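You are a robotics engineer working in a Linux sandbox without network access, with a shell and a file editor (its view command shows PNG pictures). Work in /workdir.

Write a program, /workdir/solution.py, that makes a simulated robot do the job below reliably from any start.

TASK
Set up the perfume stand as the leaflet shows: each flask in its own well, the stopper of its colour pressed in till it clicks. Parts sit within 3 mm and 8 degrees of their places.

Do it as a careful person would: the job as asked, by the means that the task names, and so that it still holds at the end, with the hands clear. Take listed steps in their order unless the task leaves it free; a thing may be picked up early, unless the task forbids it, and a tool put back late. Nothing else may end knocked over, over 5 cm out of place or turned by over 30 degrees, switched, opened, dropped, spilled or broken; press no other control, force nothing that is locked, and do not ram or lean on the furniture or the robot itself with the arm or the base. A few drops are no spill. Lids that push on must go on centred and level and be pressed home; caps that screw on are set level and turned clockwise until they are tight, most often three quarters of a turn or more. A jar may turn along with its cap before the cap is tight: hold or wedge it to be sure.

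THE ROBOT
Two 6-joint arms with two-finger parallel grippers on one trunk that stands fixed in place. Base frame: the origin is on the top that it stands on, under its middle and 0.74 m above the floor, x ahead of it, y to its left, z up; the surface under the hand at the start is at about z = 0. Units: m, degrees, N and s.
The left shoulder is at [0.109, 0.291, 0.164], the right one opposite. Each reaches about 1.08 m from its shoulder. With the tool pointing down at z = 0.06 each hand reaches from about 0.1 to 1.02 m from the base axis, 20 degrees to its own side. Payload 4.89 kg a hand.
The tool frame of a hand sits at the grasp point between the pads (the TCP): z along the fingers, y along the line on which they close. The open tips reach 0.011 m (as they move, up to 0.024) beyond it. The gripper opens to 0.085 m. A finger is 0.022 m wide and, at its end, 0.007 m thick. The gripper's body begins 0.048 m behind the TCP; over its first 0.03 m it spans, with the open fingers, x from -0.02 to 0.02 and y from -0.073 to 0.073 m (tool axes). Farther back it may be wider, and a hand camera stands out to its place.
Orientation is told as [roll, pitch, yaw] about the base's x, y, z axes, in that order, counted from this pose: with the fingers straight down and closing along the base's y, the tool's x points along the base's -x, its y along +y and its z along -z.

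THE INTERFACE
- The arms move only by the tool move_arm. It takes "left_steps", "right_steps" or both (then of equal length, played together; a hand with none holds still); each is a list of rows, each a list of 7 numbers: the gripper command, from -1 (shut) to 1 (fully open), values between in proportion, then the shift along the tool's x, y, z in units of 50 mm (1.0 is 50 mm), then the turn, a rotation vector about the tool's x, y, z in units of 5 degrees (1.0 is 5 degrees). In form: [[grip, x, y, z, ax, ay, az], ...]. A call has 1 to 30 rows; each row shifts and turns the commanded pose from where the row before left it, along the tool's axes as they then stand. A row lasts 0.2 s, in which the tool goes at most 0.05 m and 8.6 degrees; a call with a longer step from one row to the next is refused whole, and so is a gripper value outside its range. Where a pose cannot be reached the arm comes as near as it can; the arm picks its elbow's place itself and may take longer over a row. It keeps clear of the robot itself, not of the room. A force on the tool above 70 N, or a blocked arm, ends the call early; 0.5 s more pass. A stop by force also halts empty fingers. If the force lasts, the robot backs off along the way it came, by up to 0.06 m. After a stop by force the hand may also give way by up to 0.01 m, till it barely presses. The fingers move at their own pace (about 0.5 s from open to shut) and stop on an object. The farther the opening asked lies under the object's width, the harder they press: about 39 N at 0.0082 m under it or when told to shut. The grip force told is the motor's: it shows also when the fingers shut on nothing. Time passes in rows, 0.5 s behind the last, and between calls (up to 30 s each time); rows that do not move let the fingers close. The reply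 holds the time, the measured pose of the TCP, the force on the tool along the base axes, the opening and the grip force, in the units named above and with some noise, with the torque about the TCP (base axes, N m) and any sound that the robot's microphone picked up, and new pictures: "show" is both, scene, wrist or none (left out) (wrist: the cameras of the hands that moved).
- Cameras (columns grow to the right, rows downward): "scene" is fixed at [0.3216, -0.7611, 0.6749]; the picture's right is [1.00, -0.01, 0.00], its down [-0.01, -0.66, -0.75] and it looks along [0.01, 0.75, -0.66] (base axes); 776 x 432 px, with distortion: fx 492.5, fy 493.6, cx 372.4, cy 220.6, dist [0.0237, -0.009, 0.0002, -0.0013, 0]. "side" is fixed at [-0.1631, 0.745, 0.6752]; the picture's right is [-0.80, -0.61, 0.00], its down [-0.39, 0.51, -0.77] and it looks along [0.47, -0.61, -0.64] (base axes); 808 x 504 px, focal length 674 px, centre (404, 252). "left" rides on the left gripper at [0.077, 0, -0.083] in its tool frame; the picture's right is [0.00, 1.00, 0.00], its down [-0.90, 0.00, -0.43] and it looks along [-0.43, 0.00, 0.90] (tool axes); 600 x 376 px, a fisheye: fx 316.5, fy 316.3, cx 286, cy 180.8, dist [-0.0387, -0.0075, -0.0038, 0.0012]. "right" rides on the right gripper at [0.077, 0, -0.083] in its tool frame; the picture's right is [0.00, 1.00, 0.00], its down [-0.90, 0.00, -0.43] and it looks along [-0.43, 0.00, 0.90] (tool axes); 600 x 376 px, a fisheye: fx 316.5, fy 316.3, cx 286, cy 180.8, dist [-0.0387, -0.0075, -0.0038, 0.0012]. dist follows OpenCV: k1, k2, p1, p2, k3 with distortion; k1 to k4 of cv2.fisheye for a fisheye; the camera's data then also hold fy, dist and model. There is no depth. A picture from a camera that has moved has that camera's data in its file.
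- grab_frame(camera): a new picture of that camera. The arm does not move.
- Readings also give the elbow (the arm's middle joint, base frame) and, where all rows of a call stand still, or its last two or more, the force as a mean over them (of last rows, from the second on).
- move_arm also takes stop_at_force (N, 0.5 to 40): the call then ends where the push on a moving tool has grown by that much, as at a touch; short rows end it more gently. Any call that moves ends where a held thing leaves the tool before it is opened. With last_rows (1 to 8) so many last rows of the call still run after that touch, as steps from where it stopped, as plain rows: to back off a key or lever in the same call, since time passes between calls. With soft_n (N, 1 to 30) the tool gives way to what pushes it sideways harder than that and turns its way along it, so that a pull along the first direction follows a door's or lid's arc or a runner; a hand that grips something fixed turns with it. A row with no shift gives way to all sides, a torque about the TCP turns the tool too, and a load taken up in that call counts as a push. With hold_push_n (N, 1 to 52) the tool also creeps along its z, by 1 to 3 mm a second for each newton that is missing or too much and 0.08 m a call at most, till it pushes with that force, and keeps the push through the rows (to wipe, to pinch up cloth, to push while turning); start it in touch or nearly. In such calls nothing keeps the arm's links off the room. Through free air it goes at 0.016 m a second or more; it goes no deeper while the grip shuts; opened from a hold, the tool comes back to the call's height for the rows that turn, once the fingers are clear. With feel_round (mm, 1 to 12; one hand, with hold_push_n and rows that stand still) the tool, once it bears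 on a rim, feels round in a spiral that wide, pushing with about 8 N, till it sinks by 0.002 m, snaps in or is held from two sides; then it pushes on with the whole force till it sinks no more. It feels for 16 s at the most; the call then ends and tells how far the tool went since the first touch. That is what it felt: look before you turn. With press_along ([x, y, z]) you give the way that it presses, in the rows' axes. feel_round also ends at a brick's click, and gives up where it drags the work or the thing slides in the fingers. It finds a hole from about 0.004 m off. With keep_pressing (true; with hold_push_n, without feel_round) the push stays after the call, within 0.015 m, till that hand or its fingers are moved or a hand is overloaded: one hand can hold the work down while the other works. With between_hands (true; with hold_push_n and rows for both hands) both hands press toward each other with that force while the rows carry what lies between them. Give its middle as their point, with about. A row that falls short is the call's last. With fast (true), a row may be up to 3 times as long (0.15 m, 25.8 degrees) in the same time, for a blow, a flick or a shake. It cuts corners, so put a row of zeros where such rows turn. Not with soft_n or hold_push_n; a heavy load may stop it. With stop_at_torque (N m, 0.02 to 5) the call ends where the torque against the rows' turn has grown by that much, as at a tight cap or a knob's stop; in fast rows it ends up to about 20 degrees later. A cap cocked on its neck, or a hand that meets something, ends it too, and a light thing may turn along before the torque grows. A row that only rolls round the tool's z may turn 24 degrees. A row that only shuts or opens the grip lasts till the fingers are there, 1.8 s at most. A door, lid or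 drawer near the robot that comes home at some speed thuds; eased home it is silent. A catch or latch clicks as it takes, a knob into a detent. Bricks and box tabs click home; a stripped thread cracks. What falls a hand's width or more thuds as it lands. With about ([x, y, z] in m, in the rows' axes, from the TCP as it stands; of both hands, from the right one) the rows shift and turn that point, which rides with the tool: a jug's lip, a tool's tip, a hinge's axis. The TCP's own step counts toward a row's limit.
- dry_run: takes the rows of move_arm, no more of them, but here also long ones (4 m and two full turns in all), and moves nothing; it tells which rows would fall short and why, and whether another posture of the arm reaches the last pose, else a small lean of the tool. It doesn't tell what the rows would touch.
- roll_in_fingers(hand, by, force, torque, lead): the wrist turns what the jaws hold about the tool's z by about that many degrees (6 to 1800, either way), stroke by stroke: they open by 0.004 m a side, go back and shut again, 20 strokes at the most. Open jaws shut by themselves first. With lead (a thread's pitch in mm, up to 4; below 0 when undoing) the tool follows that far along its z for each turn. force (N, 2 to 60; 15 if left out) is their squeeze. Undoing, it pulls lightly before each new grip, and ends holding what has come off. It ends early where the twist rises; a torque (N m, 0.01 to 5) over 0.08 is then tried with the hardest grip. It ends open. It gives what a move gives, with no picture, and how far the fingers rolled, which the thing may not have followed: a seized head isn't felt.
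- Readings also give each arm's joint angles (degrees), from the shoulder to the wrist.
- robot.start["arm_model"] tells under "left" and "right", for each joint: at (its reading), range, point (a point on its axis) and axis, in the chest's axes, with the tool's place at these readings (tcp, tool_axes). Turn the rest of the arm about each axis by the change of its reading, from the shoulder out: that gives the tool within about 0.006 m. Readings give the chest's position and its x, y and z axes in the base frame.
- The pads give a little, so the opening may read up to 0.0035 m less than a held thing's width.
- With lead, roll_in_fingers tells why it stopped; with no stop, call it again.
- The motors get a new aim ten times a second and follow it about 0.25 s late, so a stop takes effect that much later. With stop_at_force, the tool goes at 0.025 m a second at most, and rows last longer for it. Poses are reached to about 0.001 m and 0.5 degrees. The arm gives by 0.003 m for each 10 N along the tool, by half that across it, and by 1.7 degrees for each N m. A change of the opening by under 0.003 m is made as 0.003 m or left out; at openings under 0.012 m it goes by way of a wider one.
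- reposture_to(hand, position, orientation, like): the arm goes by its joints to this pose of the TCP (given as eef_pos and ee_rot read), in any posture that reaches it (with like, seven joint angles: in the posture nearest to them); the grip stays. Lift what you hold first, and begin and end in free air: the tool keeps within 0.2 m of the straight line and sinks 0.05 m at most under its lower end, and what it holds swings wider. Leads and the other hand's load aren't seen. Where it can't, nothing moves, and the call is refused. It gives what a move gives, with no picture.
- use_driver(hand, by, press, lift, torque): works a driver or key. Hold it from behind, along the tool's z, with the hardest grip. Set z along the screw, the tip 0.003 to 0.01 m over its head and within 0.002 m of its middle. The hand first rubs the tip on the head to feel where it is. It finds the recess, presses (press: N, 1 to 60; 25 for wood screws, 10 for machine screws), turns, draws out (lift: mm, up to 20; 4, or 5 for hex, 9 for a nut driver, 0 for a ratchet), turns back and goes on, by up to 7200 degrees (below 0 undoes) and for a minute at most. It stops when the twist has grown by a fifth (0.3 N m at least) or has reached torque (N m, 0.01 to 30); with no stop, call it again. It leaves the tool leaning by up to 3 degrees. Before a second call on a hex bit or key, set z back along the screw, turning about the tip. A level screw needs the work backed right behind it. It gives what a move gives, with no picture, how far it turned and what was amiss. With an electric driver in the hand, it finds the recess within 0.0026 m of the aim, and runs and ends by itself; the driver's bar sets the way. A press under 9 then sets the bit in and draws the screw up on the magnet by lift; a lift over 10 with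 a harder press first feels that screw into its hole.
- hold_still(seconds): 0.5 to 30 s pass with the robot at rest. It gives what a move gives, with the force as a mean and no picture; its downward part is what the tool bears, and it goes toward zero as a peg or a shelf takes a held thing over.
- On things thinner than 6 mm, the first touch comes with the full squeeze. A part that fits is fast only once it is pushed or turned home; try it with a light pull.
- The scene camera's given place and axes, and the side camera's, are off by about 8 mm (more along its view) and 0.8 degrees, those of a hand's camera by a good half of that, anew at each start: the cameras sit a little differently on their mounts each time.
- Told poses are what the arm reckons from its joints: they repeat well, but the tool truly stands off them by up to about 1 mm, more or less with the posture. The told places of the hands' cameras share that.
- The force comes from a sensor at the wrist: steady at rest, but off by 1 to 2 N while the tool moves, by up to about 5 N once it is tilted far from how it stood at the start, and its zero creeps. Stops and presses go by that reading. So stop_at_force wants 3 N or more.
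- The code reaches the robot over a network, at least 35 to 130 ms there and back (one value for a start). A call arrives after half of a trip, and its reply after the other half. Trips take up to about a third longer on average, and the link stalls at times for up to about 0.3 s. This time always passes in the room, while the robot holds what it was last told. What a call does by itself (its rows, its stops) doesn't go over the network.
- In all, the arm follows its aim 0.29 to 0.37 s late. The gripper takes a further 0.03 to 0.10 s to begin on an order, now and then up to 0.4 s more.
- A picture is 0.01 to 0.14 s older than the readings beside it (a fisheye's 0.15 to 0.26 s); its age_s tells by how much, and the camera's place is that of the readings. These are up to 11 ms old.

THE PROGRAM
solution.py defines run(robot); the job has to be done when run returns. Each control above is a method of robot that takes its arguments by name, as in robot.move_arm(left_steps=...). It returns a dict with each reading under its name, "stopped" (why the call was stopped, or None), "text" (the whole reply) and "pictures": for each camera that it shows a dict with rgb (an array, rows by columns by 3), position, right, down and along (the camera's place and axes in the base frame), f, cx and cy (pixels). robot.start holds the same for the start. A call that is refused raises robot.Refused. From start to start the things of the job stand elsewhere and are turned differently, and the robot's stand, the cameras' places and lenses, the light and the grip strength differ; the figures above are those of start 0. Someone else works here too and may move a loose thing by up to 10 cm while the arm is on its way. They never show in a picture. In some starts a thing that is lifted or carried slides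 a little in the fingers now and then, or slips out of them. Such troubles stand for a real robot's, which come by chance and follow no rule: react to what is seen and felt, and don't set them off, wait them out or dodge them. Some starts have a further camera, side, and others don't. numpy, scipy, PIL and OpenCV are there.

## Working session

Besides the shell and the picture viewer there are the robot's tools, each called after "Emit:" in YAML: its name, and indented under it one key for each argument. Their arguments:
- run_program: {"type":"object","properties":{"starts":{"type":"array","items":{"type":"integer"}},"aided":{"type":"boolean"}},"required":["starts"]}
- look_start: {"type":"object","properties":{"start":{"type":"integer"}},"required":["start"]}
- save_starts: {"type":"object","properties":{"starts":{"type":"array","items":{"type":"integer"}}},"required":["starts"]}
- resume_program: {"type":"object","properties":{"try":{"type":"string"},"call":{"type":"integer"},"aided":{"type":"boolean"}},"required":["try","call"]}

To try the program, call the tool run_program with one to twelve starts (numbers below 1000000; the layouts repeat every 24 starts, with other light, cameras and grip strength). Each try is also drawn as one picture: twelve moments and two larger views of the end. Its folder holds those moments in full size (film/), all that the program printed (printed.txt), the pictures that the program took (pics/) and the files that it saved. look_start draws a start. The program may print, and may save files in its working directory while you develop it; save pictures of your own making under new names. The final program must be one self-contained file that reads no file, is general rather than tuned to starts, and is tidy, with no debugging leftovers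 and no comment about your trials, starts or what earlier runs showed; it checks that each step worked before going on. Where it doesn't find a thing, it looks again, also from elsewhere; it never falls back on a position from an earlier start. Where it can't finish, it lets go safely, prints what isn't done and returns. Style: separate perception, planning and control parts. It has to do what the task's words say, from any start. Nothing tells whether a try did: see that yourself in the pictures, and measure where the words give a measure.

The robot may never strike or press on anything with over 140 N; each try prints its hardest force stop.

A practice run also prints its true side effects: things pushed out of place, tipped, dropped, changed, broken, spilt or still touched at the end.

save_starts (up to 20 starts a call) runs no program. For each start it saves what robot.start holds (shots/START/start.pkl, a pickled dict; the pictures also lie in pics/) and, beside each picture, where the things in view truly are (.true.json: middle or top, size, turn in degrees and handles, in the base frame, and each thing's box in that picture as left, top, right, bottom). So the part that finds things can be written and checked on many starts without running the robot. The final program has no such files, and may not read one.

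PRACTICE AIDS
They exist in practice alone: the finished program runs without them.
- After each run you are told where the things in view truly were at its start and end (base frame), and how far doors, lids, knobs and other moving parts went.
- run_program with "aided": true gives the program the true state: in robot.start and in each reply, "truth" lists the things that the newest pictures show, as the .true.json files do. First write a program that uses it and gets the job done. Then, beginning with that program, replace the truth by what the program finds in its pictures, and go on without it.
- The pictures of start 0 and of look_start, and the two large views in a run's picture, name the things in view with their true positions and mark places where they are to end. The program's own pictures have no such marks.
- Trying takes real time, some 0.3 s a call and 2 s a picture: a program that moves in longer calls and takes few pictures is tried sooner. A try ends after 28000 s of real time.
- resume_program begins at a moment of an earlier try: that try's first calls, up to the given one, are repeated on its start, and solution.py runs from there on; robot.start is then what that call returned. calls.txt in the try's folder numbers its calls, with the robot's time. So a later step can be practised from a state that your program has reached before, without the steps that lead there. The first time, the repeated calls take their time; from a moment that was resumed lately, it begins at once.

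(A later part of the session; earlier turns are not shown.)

```bash
cd /workdir && cat src/b2_looks.py src/b3_things.py
```

```text
# ---- how the things look

# Profiles from foot to top in mm: height, radius, share of the flask's own section, drawn as an edge.
FLASK_PROFILE = ((0, 0, 0, 0), (0, 0, 1, 1), (36, 0, 1, 1), (39.6, 0, 1, 1), (45, 0, 1, 0),
                 (52.4, 9.2, 0, 1), (70, 9.2, 0, 1), (70, 6.4, 0, 1), (70, 0, 0, 0))
STOPPER_PROFILE = ((-46.5, 0, 0, 0), (-46.5, 1.6, 0, 0), (-28.9, 1.6, 0, 0), (-23.5, 4.5, 0, 0),
                   (-14.5, 4.5, 0, 0), (-14.5, 7.5, 0, 0), (-12.5, 7.5, 0, 1), (-12.5, 4.7, 0, 1),
                   (-6.9, 9.0, 0, 0), (7.5, 8.9, 0, 0), (13.9, 5.7, 0, 0), (19.5, 1.3, 0, 0), (19.5, 0, 0, 0))
# A flask's section as faces: bearing in degrees and distance in mm; each has its like opposite.
FLASK_FACES = {"red": [(bearing, 18) for bearing in range(0, 180, 5)],
               "orange": [(0, 16.5), (45, 21.9), (90, 16.5), (135, 21.9)],
               "green": [(0, 17), (60, 17), (120, 17)],
               "blue": [(0, 22), (45, 20.9), (90, 11.5), (135, 20.9)]}
# The flasks in the leaflet's two lower drawings, in mm on the sheet.
LEAFLET_PRINT = (("green", 125, 71), ("blue", -39, 63), ("blue", 169, 71), ("green", -79, 70),
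                 ("red", 36, 71), ("red", -160, 88))


def rectangle_edges(middle, half, spacing):
    corners = np.array(middle) + np.array([(1, 1, 0), (-1, 1, 0), (-1, -1, 0), (1, -1, 0)]) * (*half[:2], 0)
    pieces = []
    for start, end in zip(corners, np.roll(corners, -1, axis=0)):
        points = np.linspace(start, end, 2 + int(np.linalg.norm(end - start) / spacing))
        pieces.append(np.stack([points[:-1], points[1:]], axis=1))
    return np.concatenate(pieces)


def bar_outline(_eye):
    return np.concatenate([rectangle_edges((x, BAR_Y, STAND_TOP), BAR_HALF, 1.5 * MM)
                           for x in WELL_X.values()])


class PartOutline:
    """A part as a stack of rings; gives its silhouette and drawn edges for an eye."""

    def __init__(self, part):
        profile = np.array(FLASK_PROFILE if part[0] == "flask" else STOPPER_PROFILE, float)
        rings = [profile[:1]]
        for low, high in zip(profile, profile[1:]):
            rings.append(np.linspace(low, high, 2 + int((high[0] - low[0]) / 1.5))[1:])
            rings[-1][:-1, 3] = 0
        heights, radii, shares, drawn = np.vstack(rings).T[..., None]
        angles = np.linspace(0, 2 * np.pi, 73 if part[0] == "flask" else 33)
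        bearings, distances = np.array(FLASK_FACES[part[1]]).T[..., None]
        section = 1 / np.max(np.abs(np.cos(angles - bearings * DEG)) / distances, axis=0)
        self.radii, self.heights = (radii + shares * section) * MM, heights[:, 0] * MM
        self.drawn = drawn[1:-1] > 0
        self.mesh = mesh = np.dstack([self.radii * np.cos(angles), self.radii * np.sin(angles),
                                      heights * MM + 0 * angles])
        self.normals = np.cross(mesh[:-1, 1:] - mesh[1:, :-1], mesh[1:, 1:] - mesh[:-1, :-1])

    def __call__(self, eye):
        mesh = self.mesh
        facing = ((eye - mesh[1:, 1:]) * self.normals).sum(axis=-1) > 0
        lengthwise = facing != np.roll(facing, 1, axis=1)
        around = (facing[:-1] != facing[1:]) | (facing[1:] & self.drawn)
        pieces = np.vstack([np.stack([mesh[:-1, :-1], mesh[1:, :-1]], axis=2)[lengthwise],
                            np.stack([mesh[1:-1, :-1], mesh[1:-1, 1:]], axis=2)[around]])
        middles = pieces.mean(axis=1, keepdims=True)
        sight = middles + np.geomspace(MM, 60 * MM, 16)[:, None] * unit(eye - middles)
        return pieces[~self.holds(sight).any(axis=1)]

    def holds(self, points):
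        x, y, z = np.moveaxis(points, -1, 0)
        rings = np.interp(z, self.heights, np.arange(len(self.heights)))
        angles = np.arctan2(y, x) / (2 * np.pi) % 1 * (self.radii.shape[1] - 1)
        return np.hypot(x, y) < ndimage.map_coordinates(self.radii, [rings, angles], order=1) - 0.2 * MM


def flat_patch(colour, middle, half, frame=np.eye(4)):
    half = np.array(half)
    inside, outside = (rectangle_edges(middle, size, 0.6 * size.max()).mean(axis=1)
                       for size in (half - half.min() / 2, half + half.min()))
    return Patch(colour, apply(frame, inside), apply(frame, outside))


def solid_patch(colour, height, half, around, weight=1.0):
    """An ellipsoid on the thing's axis, within a ball that is free of the colour; sizes in mm."""
    return Patch(colour, (UP * height + directions(30) * half) * MM,
                 (UP * height + directions(20) * around) * MM, weight)


def part_patches(part):
    kind, colour = part
    if kind == "stopper":
        plug, wand = solid_patch("gold", -20, (3.5, 3.5, 7), 0), solid_patch("gold", -36, (0.7, 0.7, 9), 16)
        return [solid_patch(colour, 2, (8, 8, 14), 28, 1.5),
                Patch("gold", np.vstack([plug.inside, wand.inside[::2]]), wand.outside)]
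    return [solid_patch(colour, 32, (*(BODY_HALF[colour] / MM - 2), 15), 58, 2.0),
            solid_patch("gold", 61, (8, 8, 9), 30)]


OUTLINES = {part: PartOutline(part) for part in PARTS}
PATCHES = {
    "stand": [flat_patch(colour, (WELL_X[colour], BAR_Y, STAND_TOP), BAR_HALF) for colour in COLOURS[::-1]],
    "rack": [flat_patch("dark", (x, 0, RACK_SIZE[2]), (4.5 * MM, 4.5 * MM)) for x in RACK_HOLE_X],
    "leaflet": [flat_patch(colour, (x * MM, y * MM, 0), (12 * MM, 10 * MM), pose(rotation=turn("x", LEAFLET_SLOPE)))
                for colour, x, y in LEAFLET_PRINT],
    "pot": [solid_patch("clay", 45, 40, 110)],
    **{part: part_patches(part) for part in PARTS}}


# ---- finding and following the things

def best_of(fits):
    """The one with the highest score among (pose, score) pairs."""
    return max(fits, key=lambda fit: fit[1], default=(None, 0.0))


def find_fixture(views, name, ignored=()):
    """The pose on the table, and the score, of the stand, the rack or the leaflet."""
    search = ColourSearch(views, PATCHES[name], ignored=ignored)
    poses = [np.eye(4)]
    for patch in search.patches[:2]:
        middle = patch.inside.mean(axis=0)
        for seed in search.seeds(patch, middle[2:], 5 + 20 // len(views)):
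            poses += [flat_pose(*seed[:2], yaw * DEG, seed[2]) @ pose(-middle) for yaw in range(0, 360, 2)]
    at, _ = search.refine(poses[search.score(np.array(poses)).argmax()], flat_spread(12 * MM, 3 * DEG))
    return search.refine(at, flat_spread(4 * MM, 1.5 * DEG))


def calibrate(views, stand):
    """Finds how one hand's camera sits from its views of the stand's bars; gives the stand's pose."""
    def sighting(view, at, reach):
        edges = Edges(view, bar_outline, at, ())
        offsets, weights = edges.match(reach)
        return edges, edges.pixels + offsets[:, None] * edges.normals, np.sqrt(weights)

    def misfit(values):
        views[0].mount.offset = pose(values[:3], Rotation.from_rotvec(values[3:6]).as_matrix())
        at = stand @ flat_pose(*values[6:])
        errors = [weights * ((edges.view.project(apply(at, edges.model)) - seen) * edges.normals).sum(1)
                  for edges, seen, weights in sightings]
        return np.concatenate(errors + [values[:3] / 0.01, values[3:6] / 0.01])

    sightings, values = [], np.zeros(9)
    for view in views:
        at, _ = find_fixture([view], "stand")
        at, score = ColourSearch([view], PATCHES["stand"]).refine(at, (0.006, 0.006, 0.012, 0, 0, 0.01))
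        at, quality = fit_outline([view], bar_outline, at, [0.01] * 3 + [0.03] * 3, trials=0)
        if score > 0.3 and quality > 0.3:
            sightings.append(sighting(view, at, 1.0))
    if len(sightings) < 3:
        raise Setback("the stand's bars are not seen well")
    for reach in (2.0, 1.0, 1.0):
        values = optimize.least_squares(misfit, values, x_scale=0.001, loss="soft_l1", f_scale=0.5).x
        misfit(values)
        sightings = [sighting(edges.view, stand @ flat_pose(*values[6:]), reach) for edges, *_ in sightings]
    return stand @ flat_pose(*values[6:])


def clutter(scene):
    """The leaflet and the pots, whose colours could be taken for a part's."""
    return thing_blocks(replace(scene, stand=None, rack=None, parts={}))


def find_pots(views, scene):
    search, pots = ColourSearch(views, PATCHES["pot"], ignored=thing_blocks(scene)), []
    axes = [np.arange(middle - half, middle + half, 0.02) for middle, half in zip(TABLE_MIDDLE, TABLE_HALF)]
    places = np.array(list(itertools.product(*axes)))
    scores = search.score(np.array([pose((x, y, 0)) for x, y in places]))
    while scores.max() > 0.25:
        pots.append(places[scores.argmax()])
        scores[np.linalg.norm(places - pots[-1], axis=1) < 0.15] = 0
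    return pots


def read_landmarks(views):
    """A scene with the stand and the leaflet, which can be made out before the cameras are calibrated."""
    fits = {name: find_fixture(views, name) for name in ("stand", "leaflet")}
    scene = Scene(**{name: at for name, (at, score) in fits.items() if score > 0.14})
    if scene.stand is None:
        raise Setback("the stand is not found")
    return scene


def read_scene(views):
    scene = read_landmarks(views)
    update_boxes(views, scene)
    scene.pots = find_pots(views, scene)
    for part in PARTS[::-1]:
        if (at := find_part(views, scene, part)) is not None:
            scene.parts[part] = at
    return scene


def update_boxes(views, scene):
    """Notes where the stand and the rack now are, as far as the views show them."""
    def fit_bars(at):
        loaded = replace(scene, parts=dict(scene.parts))
        loaded.move_stand(at)
        best = sorted(views, key=lambda view: -Edges(view, bar_outline, at, ()).lengths.sum())[:4]
        return fit_outline(best, bar_outline, at, flat_spread(6 * MM, 1.5 * DEG), thing_blocks(loaded, ["stand"]))

    stand, quality = best_of(map(fit_bars, (scene.stand, find_fixture(views, "stand", clutter(scene))[0])))
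    if quality > 0.35:
        scene.move_stand(stand)
    rack, score = find_fixture(views, "rack", thing_blocks(scene, ["rack"]))
    if score > 0.42:
        scene.rack = rack


def part_search(views, scene, part):
    kind, colour = part
    twin = ("stopper" if kind == "flask" else "flask", colour)
    alike = [block(scene.stand @ pose((WELL_X[colour], BAR_Y, STAND_TOP)), (*BAR_HALF, 0), MM)]
    if twin in scene.parts:
        alike += part_blocks(twin, scene.parts[twin])
    return ColourSearch(views, PATCHES[part], thing_blocks(scene, [part]), clutter(scene) + alike)


def head_shows(views, part, at):
    """Whether the views show a stopper's colour where its head would be."""
    head = apply(at[None], PATCHES[part][0].inside)
    return ColourSearch(views, PATCHES[part]).share(part[1], head)[0] > 0.4


def find_part(views, scene, part):
    """The rough pose of a part that may be anywhere, in views from several sides; or None."""
    search, fits = part_search(views, scene, part), []
    middle = search.patches[0].inside.mean(axis=0)

    def best_near(point, turns, resting=True):
        spread = np.array(flat_spread(10 * MM, 20 * DEG) if resting else [10 * MM] * 3 + [20 * DEG] * 3)
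        for scale in (1.0, 0.6):
            poses = [pose(point, axes) @ pose(-middle) for axes in turns]
            poses = np.array([scene.settled(part, at) for at in poses] if resting else poses)
            at, score = search.refine(poses[search.score(poses).argmax()], scale * spread, middle)
            point = apply(at, [middle])[0]
        return at, score

    any_turns = Rotation.random(200, 0).as_matrix()
    for seed in search.seeds(search.patches[0], np.arange(0.01, 0.12, 0.01), 5):
        free, free_score = best_near(seed, any_turns, resting=False)
        rest, score = best_near(seed, any_turns[:100])
        if part[0] == "flask":
            upright = best_near(seed, [turn("z", yaw * DEG) for yaw in range(0, 180, 15)])
            rest, score = best_of([upright, (rest, 0.75 * score)])
        at_rest = score > (0.6 if part[0] == "flask" else 0.75) * free_score
        fits.append((rest, score) if at_rest else (free, free_score / 2))
    at, score = best_of(fits)
    return at if score > 0.1 else None


def fit_part(views, scene, part, at, shift):
    """Fits a part's outline in the ways that it is free to move; gives the pose and the fit's quality."""
    spread = flat_spread(shift, 8 * DEG)
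    if len(views) > 1:
        spread = [4 * MM] * 3 + [8 * DEG] * 3
    elif part[0] == "stopper" and at[2, 2] > 0.9:
        spread = (2 * MM, 2 * MM, 4 * MM, 0, 0, 0)
    return fit_outline(views, OUTLINES[part], at, spread, thing_blocks(scene, [part]), pose(middle_of(part, at)))


def track_part(views, scene, part, at):
    """The exact pose of a part that is within a few millimetres of `at`, or None."""
    at, quality = fit_part(views, scene, part, at, 4 * MM)
    if part[0] == "stopper" and at[2, 2] > 0.9:
        quality *= head_shows(views, part, at)
    return at if quality > (0.27 if part[0] == "flask" and at[2, 2] < 0.9 else 0.32) else None


def measure_part(views, scene, part, at):
    """The exact pose of a part that is only roughly at `at`, or None."""
    if at[2, 2] < 0.9:
        search = ColourSearch(views, PATCHES[part], thing_blocks(scene, [part]))
        at, _ = search.refine(at, flat_spread(12 * MM, 20 * DEG), search.patches[0].inside.mean(axis=0))
    starts = [at]
    if part[0] == "flask":
        starts = [at @ flat_pose(0, 0, spin * DEG) for spin in range(0, 360 // SYMMETRY[part[1]], 15)]
        if scene.rests(part, at):
            starts = [scene.settled(part, shifted(start, UP * (level - start[2, 3])))
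                      for start in starts for level in (WELL_FLOOR, STAND_TOP)]
    at, _ = best_of(fit_part(views, scene, part, start, 9 * MM) for start in starts)
    at = track_part(views, scene, part, at)
    return scene.settled(part, at) if at is not None and scene.rests(part, at) else at


def track_stand(view, scene, held):
    """The stand's exact pose, from its bars or, under a held stopper, from that one's flask; or None."""
    part, in_hand = held
    blocks = part_blocks(part, view.tool @ in_hand)
    if part[0] == "flask":
        stand, quality = fit_outline([view], bar_outline, scene.stand, flat_spread(4 * MM, DEG),
                                     blocks + thing_blocks(scene, ["stand"]), scene.home(part))
    else:
        flask = "flask", part[1]
        at = scene.parts[flask]
        found, quality = fit_outline([view], OUTLINES[flask], at, flat_spread(4 * MM, 0),
                                     blocks + thing_blocks(scene, [flask]))
        stand = shifted(scene.stand, (found - at)[:3, 3])
    return stand if quality > 0.25 else None


def track_held(view, part, in_hand):
    """How a part now sits in the fingers, or None. It may have slid and turned between the pads."""
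    at, closing = view.tool @ in_hand, view.tool[:3, 1]
    across = unit(np.cross(closing, at[:3, 2]) + 1e-3 * view.tool[:3, 0])
    pivot = pose(apply(view.tool, [UP * (FINGER_TIP - 7 * MM)])[0],
                 np.stack([across, closing, np.cross(across, closing)], axis=1))
    seen_across = 1 - (across @ unit(pivot[:3, 3] - view.eye)) ** 2
    spread = np.array([4 * MM * seen_across, MM, 7 * MM, 1.5 * DEG, 6 * DEG, 7 * DEG * (part[0] == "flask")])
    still = fit_outline([view], OUTLINES[part], at, spread * (0, 1, 0.1, 1, 0, 0.3), (), pivot, 200)
    slid, quality = fit_outline([view], OUTLINES[part], at, spread, (), pivot, 5000)
    at, quality = best_of([still, (slid, 0.88 * quality)])
    return np.linalg.inv(view.tool) @ at if quality > 0.25 else None
```

```bash
cd /workdir && cat src/c_kin.py src/d_plan.py
```

```text
# ======================================================================================
# PLANNING
# ======================================================================================

# The right arm; the left one is its mirror image, with the same joint readings.
SHOULDER = np.array([0.06, -0.42, 0.164])
UPPER_ARM, FOREARM, WRIST_LINK, TOOL_LINK = 0.425, 0.392, 0.1, 0.242
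UPPER_OFFSET, HOUSING_OFFSET, FOREARM_OFFSET, WRIST_OFFSET = 0.138, 0.165, 0.007, 0.134
JOINT_LOW = np.array([-135, -48, 16, -55, 28, -166]) * DEG
JOINT_HIGH = np.array([110, 100, 156, 235, 152, 166]) * DEG
PARKED = np.array([70, -5, 40, 35, 90, 0]) * DEG
MIRROR = np.diag([1.0, -1.0, 1.0, 1.0])
LINK_RADII = np.array([0.074, 0.07, 0.06, 0.062, 0.045, 0.048, 0.048, 0.046])
LINK_BALLS = ((1, [1.0]), (2, [0.3, 0.6, 1.0]), (3, [0, 0.5]), (4, np.linspace(0, 0.9, 8)),
              (5, [0, 0.35, 0.7]), (6, [-0.2, 0.15, 0.5]), (7, [-0.2, 0.1, 0.45]))

FRONT_WALL_X, SIDE_WALL_Y = 0.75, 0.68
ARM_MARGIN = 8 * MM


def arm_chain(hand, joints):
    """Tool poses (N, 4, 4) and the two ends of each link (N, 8, 2, 3)."""
    pan, lift, elbow, wrist, bend, roll = np.atleast_2d(joints).T[..., None]
    out = np.hstack([np.cos(pan), np.sin(pan), 0 * pan])
    side = np.cross(UP, out)
    pitch = lift + elbow - wrist
    link = np.cos(pitch) * out - np.sin(pitch) * UP
    z = np.cos(bend) * side - np.sin(bend) * (np.sin(pitch) * out + np.cos(pitch) * UP)
    x = -np.cos(roll) * link - np.sin(roll) * np.cross(z, link)
    shoulder = SHOULDER + 0 * out
    knee = shoulder + UPPER_ARM * (np.sin(lift) * out + np.cos(lift) * UP)
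    cuff = knee + FOREARM * (np.sin(lift + elbow) * out + np.cos(lift + elbow) * UP)
    centre = cuff + WRIST_OFFSET * side + WRIST_LINK * link
    links = np.array([(shoulder - 0.14 * UP, shoulder),
                      (shoulder, shoulder + HOUSING_OFFSET * side),
                      (shoulder + UPPER_OFFSET * side, knee + UPPER_OFFSET * side),
                      (knee + HOUSING_OFFSET * side, knee + FOREARM_OFFSET * side),
                      (knee + FOREARM_OFFSET * side, cuff + FOREARM_OFFSET * side),
                      (cuff + FOREARM_OFFSET * side, cuff + WRIST_OFFSET * side),
                      (cuff + WRIST_OFFSET * side, centre),
                      (centre, centre + 0.13 * z)]).transpose(2, 0, 1, 3)
    tools = np.tile(np.eye(4), (len(z), 1, 1))
    tools[:, :3] = np.stack([x, np.cross(z, x), z, centre + TOOL_LINK * z], axis=-1)
    if hand == "left":
        return MIRROR @ tools @ MIRROR, links * [1, -1, 1]
    return tools, links


def arm_joints(hand, tools):
    """Joint angles (N, 6) of the elbow-up posture for tool poses; NaN where out of reach."""
    tools = np.reshape(tools, (-1, 4, 4))
    if hand == "left":
        tools = MIRROR @ tools @ MIRROR
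    x, z = tools[:, :3, 0], tools[:, :3, 2]
    centre = tools[:, :3, 3] - TOOL_LINK * z - SHOULDER
    with np.errstate(invalid="ignore"):
        radius = np.hypot(centre[:, 0], centre[:, 1])
        pan = wrap(np.arctan2(centre[:, 1], centre[:, 0]) - np.arcsin(WRIST_OFFSET / radius))
        out = np.stack([np.cos(pan), np.sin(pan), 0 * pan], axis=1)
        bend = np.arccos(np.sum(z * np.cross(UP, out), axis=1))
        pitch = np.arctan2(-np.sum(z * out, axis=1), -z[:, 2])
        link = np.cos(pitch)[:, None] * out - np.sin(pitch)[:, None] * UP
        cuff = centre - WRIST_LINK * link
        ahead, above = np.sum(cuff * out, axis=1), cuff[:, 2]
        elbow = np.arccos((ahead**2 + above**2 - UPPER_ARM**2 - FOREARM**2)
                          / (2 * UPPER_ARM * FOREARM))
    lift = np.arctan2(ahead, above) - np.arctan2(FOREARM * np.sin(elbow),
                                                 UPPER_ARM + FOREARM * np.cos(elbow))
    roll = np.arctan2(-np.sum(x * np.cross(z, link), axis=1), -np.sum(x * link, axis=1))
    return np.stack([pan, lift, elbow, lift + elbow - pitch, bend, roll], axis=1)


def joint_slack(joints):
    """How far (radians) postures keep from the joints' ends and the shoulder's singularity."""
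    _, lift, elbow, wrist, _, _ = joints.T
    ahead = (UPPER_ARM * np.sin(lift) + FOREARM * np.sin(lift + elbow)
             + WRIST_LINK * np.cos(lift + elbow - wrist))
    slack = np.minimum(joints - JOINT_LOW, JOINT_HIGH - joints).min(axis=1)
    return np.nan_to_num(np.minimum(slack, 4 * (ahead - 0.09)), nan=-1.0)


def finger_tip(opening):
    """How far the fingertips stand beyond the TCP; they draw back as they open."""
    return min(FINGER_TIP, np.sqrt(0.057**2 - (opening / 2 - 0.0063) ** 2) - 0.033)


def hand_balls(opening):
    """Balls (x, y, z, radius) in the tool frame that cover the gripper and its camera."""
    half, tip = opening / 2 / MM, finger_tip(opening) / MM
    balls = [(0, 0, -76, 28), (0, 0, -116, 43), (0, 0, -150, 44), (-35, 0, -99, 29),
             (81, 0, -95, 26), (52, 0, -112, 15)]
    for side in (-1, 1):
        balls += [(x, side * (half + 3.3), tip - z, 3.6) for x in (-7.6, 0, 7.6) for z in (3.5, 10)]
        balls += [(x, side * (half + 6.3), tip - z, 7) for x in (-4.5, 4.5) for z in (14, 23, 32)]
        balls += [(x, side * (half + y), tip - 53, 12) for x in (-8, 8) for y in (8, 22)]
        balls += [(0, side * (0.6 * half + 26), -50, 21), (0, side * (0.2 * half + 45), -70, 22)]
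    return np.array(balls) * MM


def part_balls(part):
    """Balls in a part's own frame that cover it while it is carried."""
    kind, colour = part
    if kind == "stopper":
        return np.array([(0, 0, z, r) for z, r in ((9, 10), (-4, 11), (-20, 7), (-32, 4),
                                                   (-43, 4))]) * MM
    x, y = BODY_HALF[colour] - 7 * MM
    body = [(i * x, j * y, z * MM, 10 * MM) for i in (-1, 1) for j in (-1, 1) for z in (9, 23, 37)]
    return np.array(body + [(0, 0, 60 * MM, 12 * MM)])


def robot_blocks(hand, tool):
    """The post between the arms, and one arm as it stands."""
    ends = arm_chain(hand, arm_joints(hand, tool))[1][0]
    links = [rod(a, b, radius + 5 * MM) for (a, b), radius in zip(ends, LINK_RADII)]
    gripper = block(tool @ pose((0.022, 0, -0.06)), (0.07, 0.06, 0.07), 0.02)
    post = [block(pose((-0.008, 0, 0.088)), (0.08, 0.024, 0.01), 0.005),
            block(pose(), (0.03, 0.03, 0.04), 0.022), rod((0, 0, 0.1), (-0.26, 0, 1.0), 0.025)]
    return links + [gripper] + post


class Space:
    """The room that one arm has, with its fingers at some opening and perhaps a part in them."""

    def __init__(self, hand, other_tool, things, opening, load=None):
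        self.hand, self.things = hand, things
        self.robot = robot_blocks(other_hand(hand), other_tool)
        self.balls = hand_balls(opening)
        if load is not None:
            part, in_hand = load
            balls = part_balls(part)
            self.balls = np.vstack([self.balls, np.c_[apply(in_hand, balls[:, :3]), balls[:, 3]]])

    def clearance(self, joints):
        """The least distance from anything, for each posture; below 0 where it is not allowed."""
        joints = np.atleast_2d(joints)
        slack = joint_slack(joints)
        result = np.where(slack < 0, 0.1 * slack, 1.0)
        near = slack > -10 * DEG
        if near.any():
            result[near] = np.minimum(result[near], self._gaps(joints[near]))
        return result

    def clearance_at(self, tools):
        return self.clearance(arm_joints(self.hand, tools)).reshape(np.shape(tools)[:-2])

    def _gaps(self, joints):
        tools, ends = arm_chain(self.hand, joints)
        links = np.concatenate([[link] * len(shares) for link, shares in LINK_BALLS])
        shares = np.concatenate([shares for _, shares in LINK_BALLS])[:, None]
        centres = np.concatenate([ends[:, links, 0] * (1 - shares) + ends[:, links, 1] * shares,
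                                  apply(tools, self.balls[:, :3])], axis=1)
        radii = np.concatenate([LINK_RADII[links], self.balls[:, 3]])
        links = np.concatenate([links, [8] * len(self.balls)])
        bulky = radii > 14 * MM
        radii = radii + ARM_MARGIN * bulky
        gaps = np.minimum(block_gaps(self.things, centres, radii),
                          block_gaps(self.robot, centres, radii + ARM_MARGIN * ~bulky))
        table = centres[..., 2] - radii + np.where(radii < 8 * MM, 10 * MM, 0)
        walls = np.minimum(FRONT_WALL_X - centres[..., 0], SIDE_WALL_Y - centres[..., 1]) - radii
        least = np.minimum(gaps, np.minimum(table, walls)).min(axis=1)
        for link, first in ((0, 5), (1, 6), (2, 6), (4, 8)):
            chosen = links >= first
            start, span = ends[:, link, :1], ends[:, link, 1:] - ends[:, link, :1]
            offset = centres[:, chosen] - start
            share = np.clip((offset * span).sum(-1) / (span * span).sum(-1), 0, 1)[..., None]
            apart = np.linalg.norm(offset - share * span, axis=-1) - radii[chosen]
            least = np.minimum(least, apart.min(axis=1) - LINK_RADII[link] - 5 * MM)
        return least

    def route(self, start, goal, rng, level=False):
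        """Tool poses along a clear way between two poses. `level` keeps the tool's lean."""
        ends = arm_joints(self.hand, [start, goal])
        if not np.isfinite(ends).all():
            raise Setback("a pose is out of reach")
        for margin in (15 * MM, 6 * MM, 1 * MM):
            for count in (0, 40):
                nodes = np.vstack([ends, self._waypoints(start, goal, count, margin, rng, level)])
                path = self._shortest(nodes, margin)
                if path:
                    return arm_chain(self.hand, np.vstack(path))[0]
        raise Setback("no clear way for the arm")

    def _waypoints(self, start, goal, count, margin, rng, level):
        tools = [shifted(end, UP * rise) for end in (start, goal) for rise in (0.04, 0.1, 0.2)]
        for _ in range(count):
            end = (start, goal)[rng.integers(2)]
            place = (start + rng.random() * (goal - start))[:3, 3] + rng.normal(0, 0.1, 3)
            place[2] = max(place[2], rng.uniform(0.15, 0.4))
            lean = end[:3, :3] if level or rng.random() < 0.5 else TOOL_DOWN
            tools.append(pose(place, turn("z", rng.normal(0, 1.0)) @ lean))
        joints = arm_joints(self.hand, tools)
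        return joints[self.clearance(joints) > margin]

    def _sweep(self, first, last):
        """Postures from one to another, so close that each is well within one row's step."""
        probes = arm_chain(self.hand, np.linspace(first, last, 9))[0]
        steps = np.array([gap_between(a, b) for a, b in zip(probes, probes[1:])])
        count = int(np.ceil(8 * np.max(steps / [15 * MM, 3.5 * DEG]))) + 2
        return np.linspace(first, last, count)

    def _shortest(self, nodes, margin):
        """Shortest way from node 0 to node 1; legs are checked only once they are wanted."""
        ends = arm_chain(self.hand, nodes[:2])[0][:, :3, 3]
        end_gaps = self.clearance(nodes[:2]) - 0.5 * MM
        weights = np.array([1.5, 1.5, 1.0, 0.6, 0.6, 0.3])
        cost = np.linalg.norm((nodes[:, None] - nodes) * weights, axis=-1) + 0.05
        legs = {}
        for _ in range(150):
            before = csgraph.dijkstra(cost, indices=1, return_predecessors=True)[1]
            if before[0] < 0:
                return None
            path = [0]
            while path[-1] != 1:
                path.append(before[path[-1]])
            for a, b in zip(path, path[1:]):
                if (a, b) in legs:
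                    continue
                sweep = self._sweep(nodes[a], nodes[b])
                places = arm_chain(self.hand, sweep)[0][:, None, :3, 3]
                eased = (end_gaps + 0.1 * np.linalg.norm(places - ends, axis=-1)).min(axis=1)
                if (self.clearance(sweep) < np.minimum(margin, eased)).any():
                    cost[a, b] = cost[b, a] = 0
                    break
                legs[a, b] = sweep[1:]
            else:
                return [legs[leg] for leg in zip(path, path[1:])]
        return None


@dataclass
class Grasp:
    tool: np.ndarray
    in_hand: np.ndarray  # the part's pose in the tool frame
    width: float
    opening: float
    cost: float


@dataclass
class Transfer:
    """Which hand takes a part, how, and to which pose of the part."""
    hand: str
    grasp: Grasp
    goal: np.ndarray
    cost: float


@dataclass
class Stroke:
    """Which hand rolls a part, from which pose of the tool to which, and where the part then lies."""
    hand: str
    first: np.ndarray
    last: np.ndarray
    goal: np.ndarray
    cost: float


LIFT = {"flask": 35 * MM, "stopper": 45 * MM}
UPRIGHT_TILTS = ((0, 1), (20, 1), (20, -1), (35, 1), (35, -1))  # degrees, side of the camera
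BODY_GRIPS = (25, 6)  # mm along it
STEM_GRIPS = ((-28, 9.2, 90), (-41, 3.2, 90), (-47, 3.2, 90),  # mm along it, mm wide, degrees
              (-45, 3.2, 65), (-45, 3.2, 115))
END_GRIPS = ((0, 0), (0, 5), (0, 7.5), (20, 0), (40, 0), (55, 0))  # degrees, mm aside; either way
ROLL_LEANS, ROLL_SLANTS = np.array([0, 15, 30, 45]) * DEG, np.array([0, 25, -25]) * DEG
ROLL_LENGTHS, ROLL_LIFT = np.array([4, 6, 10, 15]) * MM, 30 * MM


def parked_tool(hand):
    return arm_chain(hand, PARKED)[0][0]


def parked_blocks():
    return [item for hand in HANDS for item in robot_blocks(hand, parked_tool(hand))]


def free_space(scene, hand, opening, without=(), load=None):
    """An arm's room while the other one is parked."""
    return Space(hand, parked_tool(other_hand(hand)), scene_blocks(scene, without), opening, load)


def awkwardness(space, tools, rises=(0,)):
    """A cost for each tool pose and the way straight up from it; infinite where it is blocked."""
    joints = arm_joints(space.hand, [shifted(tools, UP * rise) for rise in rises])
    gaps = space.clearance(joints).reshape(len(rises), -1).min(axis=0)
    slack = joint_slack(joints).reshape(len(rises), -1).min(axis=0)
    cost = 4 * np.exp(-np.abs(gaps) / (6 * MM)) + np.exp(-np.abs(slack) / (8 * DEG))
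    return np.where(gaps > 0.5 * MM, cost, np.inf)


def side_grasp(point, closing, approach, overreach):
    """The tool pose whose pads cover `point` and end `overreach` below it."""
    axes = np.stack([np.cross(closing, approach), closing, approach], axis=1)
    across, along = unit(-axes[2, [0, 2]])
    inset = min(FINGER_HALF_WIDTH, overreach / 2 / max(abs(across), 1e-6))
    on_pad = (np.sign(across) * (FINGER_HALF_WIDTH - inset), 0,
              FINGER_TIP - (overreach - inset * abs(across)) / along)
    return pose(point - axes @ on_pad, axes)


def grasps(part, at, to_stand):
    """Ways to take a flask by its neck or a stopper by its head, so that it can be set upright.

    Unless it is `to_stand`, a lying part may also be taken by its body, its stem or its ends.
    """
    flask = part[0] == "flask"
    axis = at[:3, 2]
    below = unit(axis * axis[2] - UP)
    found = []

    def add(station, width, play, cost, tilt, side, flank=below):
        point = at[:3, 3] + station * axis
        approach = np.sin(tilt * DEG) * flank - np.cos(tilt * DEG) * axis
        if approach[2] > -0.3:
            return
        overreach = min(9 * MM, point[2] - 2 * MM, width / 2 + 3.5 * MM)
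        tool = side_grasp(point, side * np.cross(axis, flank), approach, overreach)
        if flask and station > NECK_FOOT:
            corners = apply(tool, [(x * FINGER_HALF_WIDTH, 0, FINGER_TIP) for x in (1, -1)])
            tool = shifted(tool, axis * max(0.0, NECK_FOOT - ((corners - at[:3, 3]) @ axis).min()))
        found.append(Grasp(tool, np.linalg.inv(tool) @ at, width, width + play, cost))

    grip = (NECK_MIDDLE, 2 * NECK_RADIUS) if flask else (0.0, 2 * HEAD_RADIUS)
    if axis[2] > 0.8:
        for spin, (tilt, side) in itertools.product(range(0, 360, 15), UPRIGHT_TILTS):
            add(*grip, 15 * MM, tilt / 7, tilt, side, at[:3, :3] @ turn("z", spin * DEG)[0])
        return found
    girth = np.ptp(OUTLINES[part].mesh @ (np.cross(axis, below) @ at[:3, :3]))
    flanks = [(station * MM, girth) for station in BODY_GRIPS] if flask else [grip]
    for play, cost in ((12 * MM, 0.0), (6 * MM, 1.0)):
        for tilt in range(24, 67, 7):
            add(*grip, play, cost + abs(tilt - 45) / 25, tilt, 1)
        for side in () if to_stand else (1, -1):
            for place, tilt in itertools.product(flanks, range(60, 136, 15)):
                add(*place, play, cost + abs(tilt - 90) / 45, tilt, side)
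            for station, width, tilt in () if flask else STEM_GRIPS:
                add(station * MM, width * MM, play + 3 * MM, cost + 2 - width / 10, tilt, side)
    return found if to_stand or abs(axis[2]) > 0.1 else found + end_grasps(part, at)


def end_grasps(part, at):
    """Ways to take a lying part by its two ends."""
    low, high = (0.0, FLASK_HEIGHT) if part[0] == "flask" else (-WAND_DROP, HEAD_POINT)
    axis, length, found = at[:3, 2], high - low, []
    middle = at[:3, 3] + axis * (low + high) / 2
    for side, way, (lean, aside) in itertools.product((1, -1), (1, -1), END_GRIPS):
        approach = Rotation.from_rotvec(axis * way * lean * DEG).apply(unit(axis * axis[2] - UP))
        tool = (side_grasp(middle, side * axis, approach, (7 if lean else 5.5) * MM)
                @ pose((way * aside * MM, 0, FINGER_TIP - finger_tip(length))))
        cost = 2.5 + lean / 30 + (aside / 6) ** 2
        found.append(Grasp(tool, np.linalg.inv(tool) @ at, length, length + 9 * MM, cost))
    return found


def clamped(in_hand):
    """How a part sits once the pads have closed on its round flank: centred and square to them."""
    axis = in_hand[:3, 2]
    if abs(axis[1]) > 0.5:
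        return in_hand
    squaring = Rotation.from_rotvec(np.cross(axis, unit(axis * (1, 0, 1)))).as_matrix()
    return pose(in_hand[:3, 3] * (1, 0, 1), squaring @ in_hand[:3, :3])


def home_poses(scene, part):
    """All the poses of a part that count as its place."""
    count = SYMMETRY[part[1]] if part[0] == "flask" else 24
    return np.array([scene.home(part) @ flat_pose(0, 0, 2 * np.pi * k / count)
                     for k in range(count)])


def clear_grasps(scene, hand, part, candidates):
    """The grasps that a hand can make, with their whole cost, cheapest first."""
    clear = []
    for opening in sorted({grasp.opening for grasp in candidates}):
        alike = [grasp for grasp in candidates if grasp.opening == opening]
        costs = awkwardness(free_space(scene, hand, opening, [part]),
                            [grasp.tool for grasp in alike], np.linspace(0, LIFT[part[0]], 4))
        clear += [(cost + grasp.cost, grasp) for cost, grasp in zip(costs, alike) if cost < np.inf]
    return sorted(clear, key=lambda entry: entry[0])


def plan_transfer(scene, part, at, goals, bias):
    """The cheapest way to carry a part to one of the goals, or None.

    `bias(hand, tools)` adds the job's own preferences for tool poses.
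    """
    best, candidates = None, grasps(part, at, goals[0, 2, 2] > 0.9)
    for hand in HANDS:
        for cost, grasp in clear_grasps(scene, hand, part, candidates):
            cost += bias(hand, grasp.tool[None])[0]
            if best is not None and cost >= best.cost:
                continue
            places = goals @ np.linalg.inv(grasp.in_hand)
            empty = free_space(scene, hand, grasp.opening, [part, ("flask", part[1])])
            travel = np.abs(arm_joints(hand, places) - arm_joints(hand, grasp.tool)).sum(axis=1)
            costs = (cost + awkwardness(empty, places, (0, LIFT[part[0]]))
                     + 0.1 * np.nan_to_num(travel) + bias(hand, places))
            index = np.argmin(costs)
            if costs[index] < (np.inf if best is None else best.cost):
                best = Transfer(hand, grasp, goals[index], costs[index])
    return best


def free_spots(scene, part, near):
    """Roomy places on the table, the roomier and nearer first."""
    spots = np.array([(x, y, 0.02) for x in np.arange(0.2, 0.5, 0.03)
                      for y in np.arange(-0.48, 0.45, 0.03)])
    room = block_gaps(scene_blocks(scene, [part]) + parked_blocks(), spots, 0.0)
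    worth = np.minimum(room, 0.11) - 0.1 * np.linalg.norm(spots - near, axis=1)
    return [spots[index, :2] for index in np.argsort(-worth) if room[index] > 0.05]


def resting_poses(part, at, spot):
    """Poses of a part at rest on the table at a spot, upright or lying as it is at `at`."""
    rest = on_table(part, at)
    rest[:2, 3] = 0
    return np.array([flat_pose(*spot, yaw) @ rest for yaw in np.arange(0, 360, 30) * DEG])


def plan_move(scene, part, bias):
    """Straight to the part's place if that goes well, else to a spot from where it does.

    A fallen flask is first stood on the table, to be taken anew from above.
    """
    at, goals = scene.parts[part], home_poses(scene, part)
    spots = free_spots(scene, part, at[:3, 3])[:32:4]
    if part[0] == "flask" and at[2, 2] < 0.8 and spots:
        goals = np.vstack([resting_poses(part, np.eye(4), spot) for spot in spots[::2]])
    direct = plan_transfer(scene, part, at, goals, bias)
    if direct is not None and direct.cost < 4:
        return direct
    candidates = grasps(part, at, False)
    if not any(clear_grasps(scene, hand, part, candidates) for hand in HANDS):
        return None
    for spot in spots:
        stops = resting_poses(part, at, spot)
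        onward = [plan_transfer(scene, part, stop, goals, bias) for stop in stops]
        costs = np.array([np.inf if plan is None else plan.cost for plan in onward])
        good = costs < min(costs.min() + 0.5, 6.0)
        detour = plan_transfer(scene, part, at, stops[good], bias) if good.any() else None
        if detour is not None:
            detour.cost += costs.min()
            return detour if direct is None or detour.cost < direct.cost else direct
    return direct


def plan_set_down(scene, hand, part, in_hand, at, width):
    """A pose on the table in which a held part can be left: a flask upright if it can be."""
    space = free_space(scene, hand, width + 10 * MM)
    lying = pose(rotation=TOOL_DOWN) @ in_hand
    for like in (np.eye(4), lying) if part[0] == "flask" else (lying,):
        for spot in free_spots(scene, part, at[:3, 3])[::3]:
            goals = resting_poses(part, like, spot)
            costs = awkwardness(space, goals @ np.linalg.inv(in_hand), (0, LIFT[part[0]]))
            if costs.min() < 3:
                return goals[costs.argmin()]
    raise Setback(f"there is no place to set the {name_of(part)} down")


def ways_out(scene, part):
    """The directions in which a hemmed-in part can roll to where a hand can take it, nearest first."""
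    at = scene.parts[part]
    across = unit(np.cross(UP, at[:3, 2]))
    blocks = scene_blocks(scene, [part]) + parked_blocks()
    ways = [across, -across]
    for distance in np.arange(10, 101, 10) * MM:
        spine = apply(at, [UP * HEAD_POINT, UP * 0, -UP * WAND_DROP])
        ways = [way for way in ways if block_gaps(blocks, spine + distance * way, 0.0).min() > 5 * MM]
        for way in ways:
            candidates = grasps(part, shifted(at, distance * way), False)
            if any(clear_grasps(scene, hand, part, candidates) for hand in HANDS):
                yield way


def plan_roll(scene, part, bias):
    """One stroke of the shut fingertips that rolls a lying stopper toward more room, or None."""
    at = scene.parts[part]
    if part[0] != "stopper" or abs(at[2, 2]) > 0.1:
        return None
    for way in itertools.islice(ways_out(scene, part), 4):
        strokes = []
        for hand, lean, slant, side, length in itertools.product(HANDS, ROLL_LEANS, ROLL_SLANTS, (1, -1), ROLL_LENGTHS):
            onto = -np.sin(lean) * way - np.cos(lean) * UP
            ahead = np.cos(lean) * way - np.sin(lean) * UP
            axes = np.stack([side * ahead, side * np.cross(onto, ahead), onto], axis=1) @ turn("x", slant)
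            touch = at[:3, 3] - HEAD_RADIUS * onto + (FINGER_HALF_WIDTH - length - 2 * MM) * ahead
            first = pose(touch, axes) @ pose((0, -np.sign(slant) * FINGER_THICKNESS, -FINGER_TIP))
            strokes.append(Stroke(hand, first, shifted(first, length * (way + ahead)), shifted(at, length * way),
                                  (abs(lean) + 2 * abs(slant)) / (30 * DEG) - length / (3 * MM)))
        for hand in HANDS:
            own = [stroke for stroke in strokes if stroke.hand == hand]
            firsts, lasts = np.array([(stroke.first, stroke.last) for stroke in own]).swapaxes(0, 1)
            space = free_space(scene, hand, 0.0, [part])
            costs = awkwardness(space, firsts, (0, ROLL_LIFT)) + awkwardness(space, lasts, (0, ROLL_LIFT))
            for stroke, cost in zip(own, costs / 2 + bias(hand, firsts)):
                stroke.cost += cost
        best = min(strokes, key=lambda stroke: stroke.cost)
        if best.cost < np.inf:
            return best
    return None


def plan_press(scene, part, active, near):
    """The hand, and its pose with the shut fingertips on the point of a stopper that is home."""
    point = apply(scene.home(part), [UP * (HEAD_POINT + FINGER_TIP)])[0]
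    tools = [pose(point, turn("z", yaw * DEG) @ TOOL_DOWN) for yaw in range(0, 360, 15)]
    options = []
    for hand in HANDS:
        travel = np.abs(arm_joints(hand, tools) - arm_joints(active, near)).sum(axis=1)
        costs = awkwardness(free_space(scene, hand, 0.0, [part]), tools, (0, 0.03))
        costs += 0.1 * np.nan_to_num(travel) + (hand != active)
        options.append((costs.min(), hand, tools[costs.argmin()]))
    cost, hand, tool = min(options, key=lambda option: option[0])
    if cost == np.inf:
        raise Setback(f"no hand can press the {name_of(part)}")
    return hand, tool


def plan_looks(space, near, target, distance, lean=0.0, yaw=None):
    """Tool poses, best first, from which the hand's camera sees a point from above.

    `lean` is the wanted slant of the line of sight and `yaw` the wanted turn of the hand.
    """
    sight = turn("y", 15 * DEG)
    tools, costs = [], []
    for slant, spin, stretch in itertools.product((0, 15, 30, 45), range(0, 360, 30), (1, 1.3, 1.7)):
        for bearing in range(0, 360, 45 if slant else 360):
            axes = (turn("zyz", np.array([spin - bearing, slant, bearing]) * DEG)) @ TOOL_DOWN
            camera = target - stretch * distance * axes[:, 2]
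            tools.append(pose(camera - axes @ sight @ CAMERA_AT, axes @ sight))
            costs.append(abs(slant * DEG - lean) / (8 * DEG) + 5 * (stretch - 1)
                         + (0 if yaw is None else 3 * abs(wrap(spin * DEG - yaw))))
    travel = np.abs(arm_joints(space.hand, tools) - arm_joints(space.hand, near)).sum(axis=1)
    costs = costs + 3 * awkwardness(space, tools) + 0.25 * np.nan_to_num(travel)
    return [tools[index] for index in np.argsort(costs)[:5] if costs[index] < np.inf]
```

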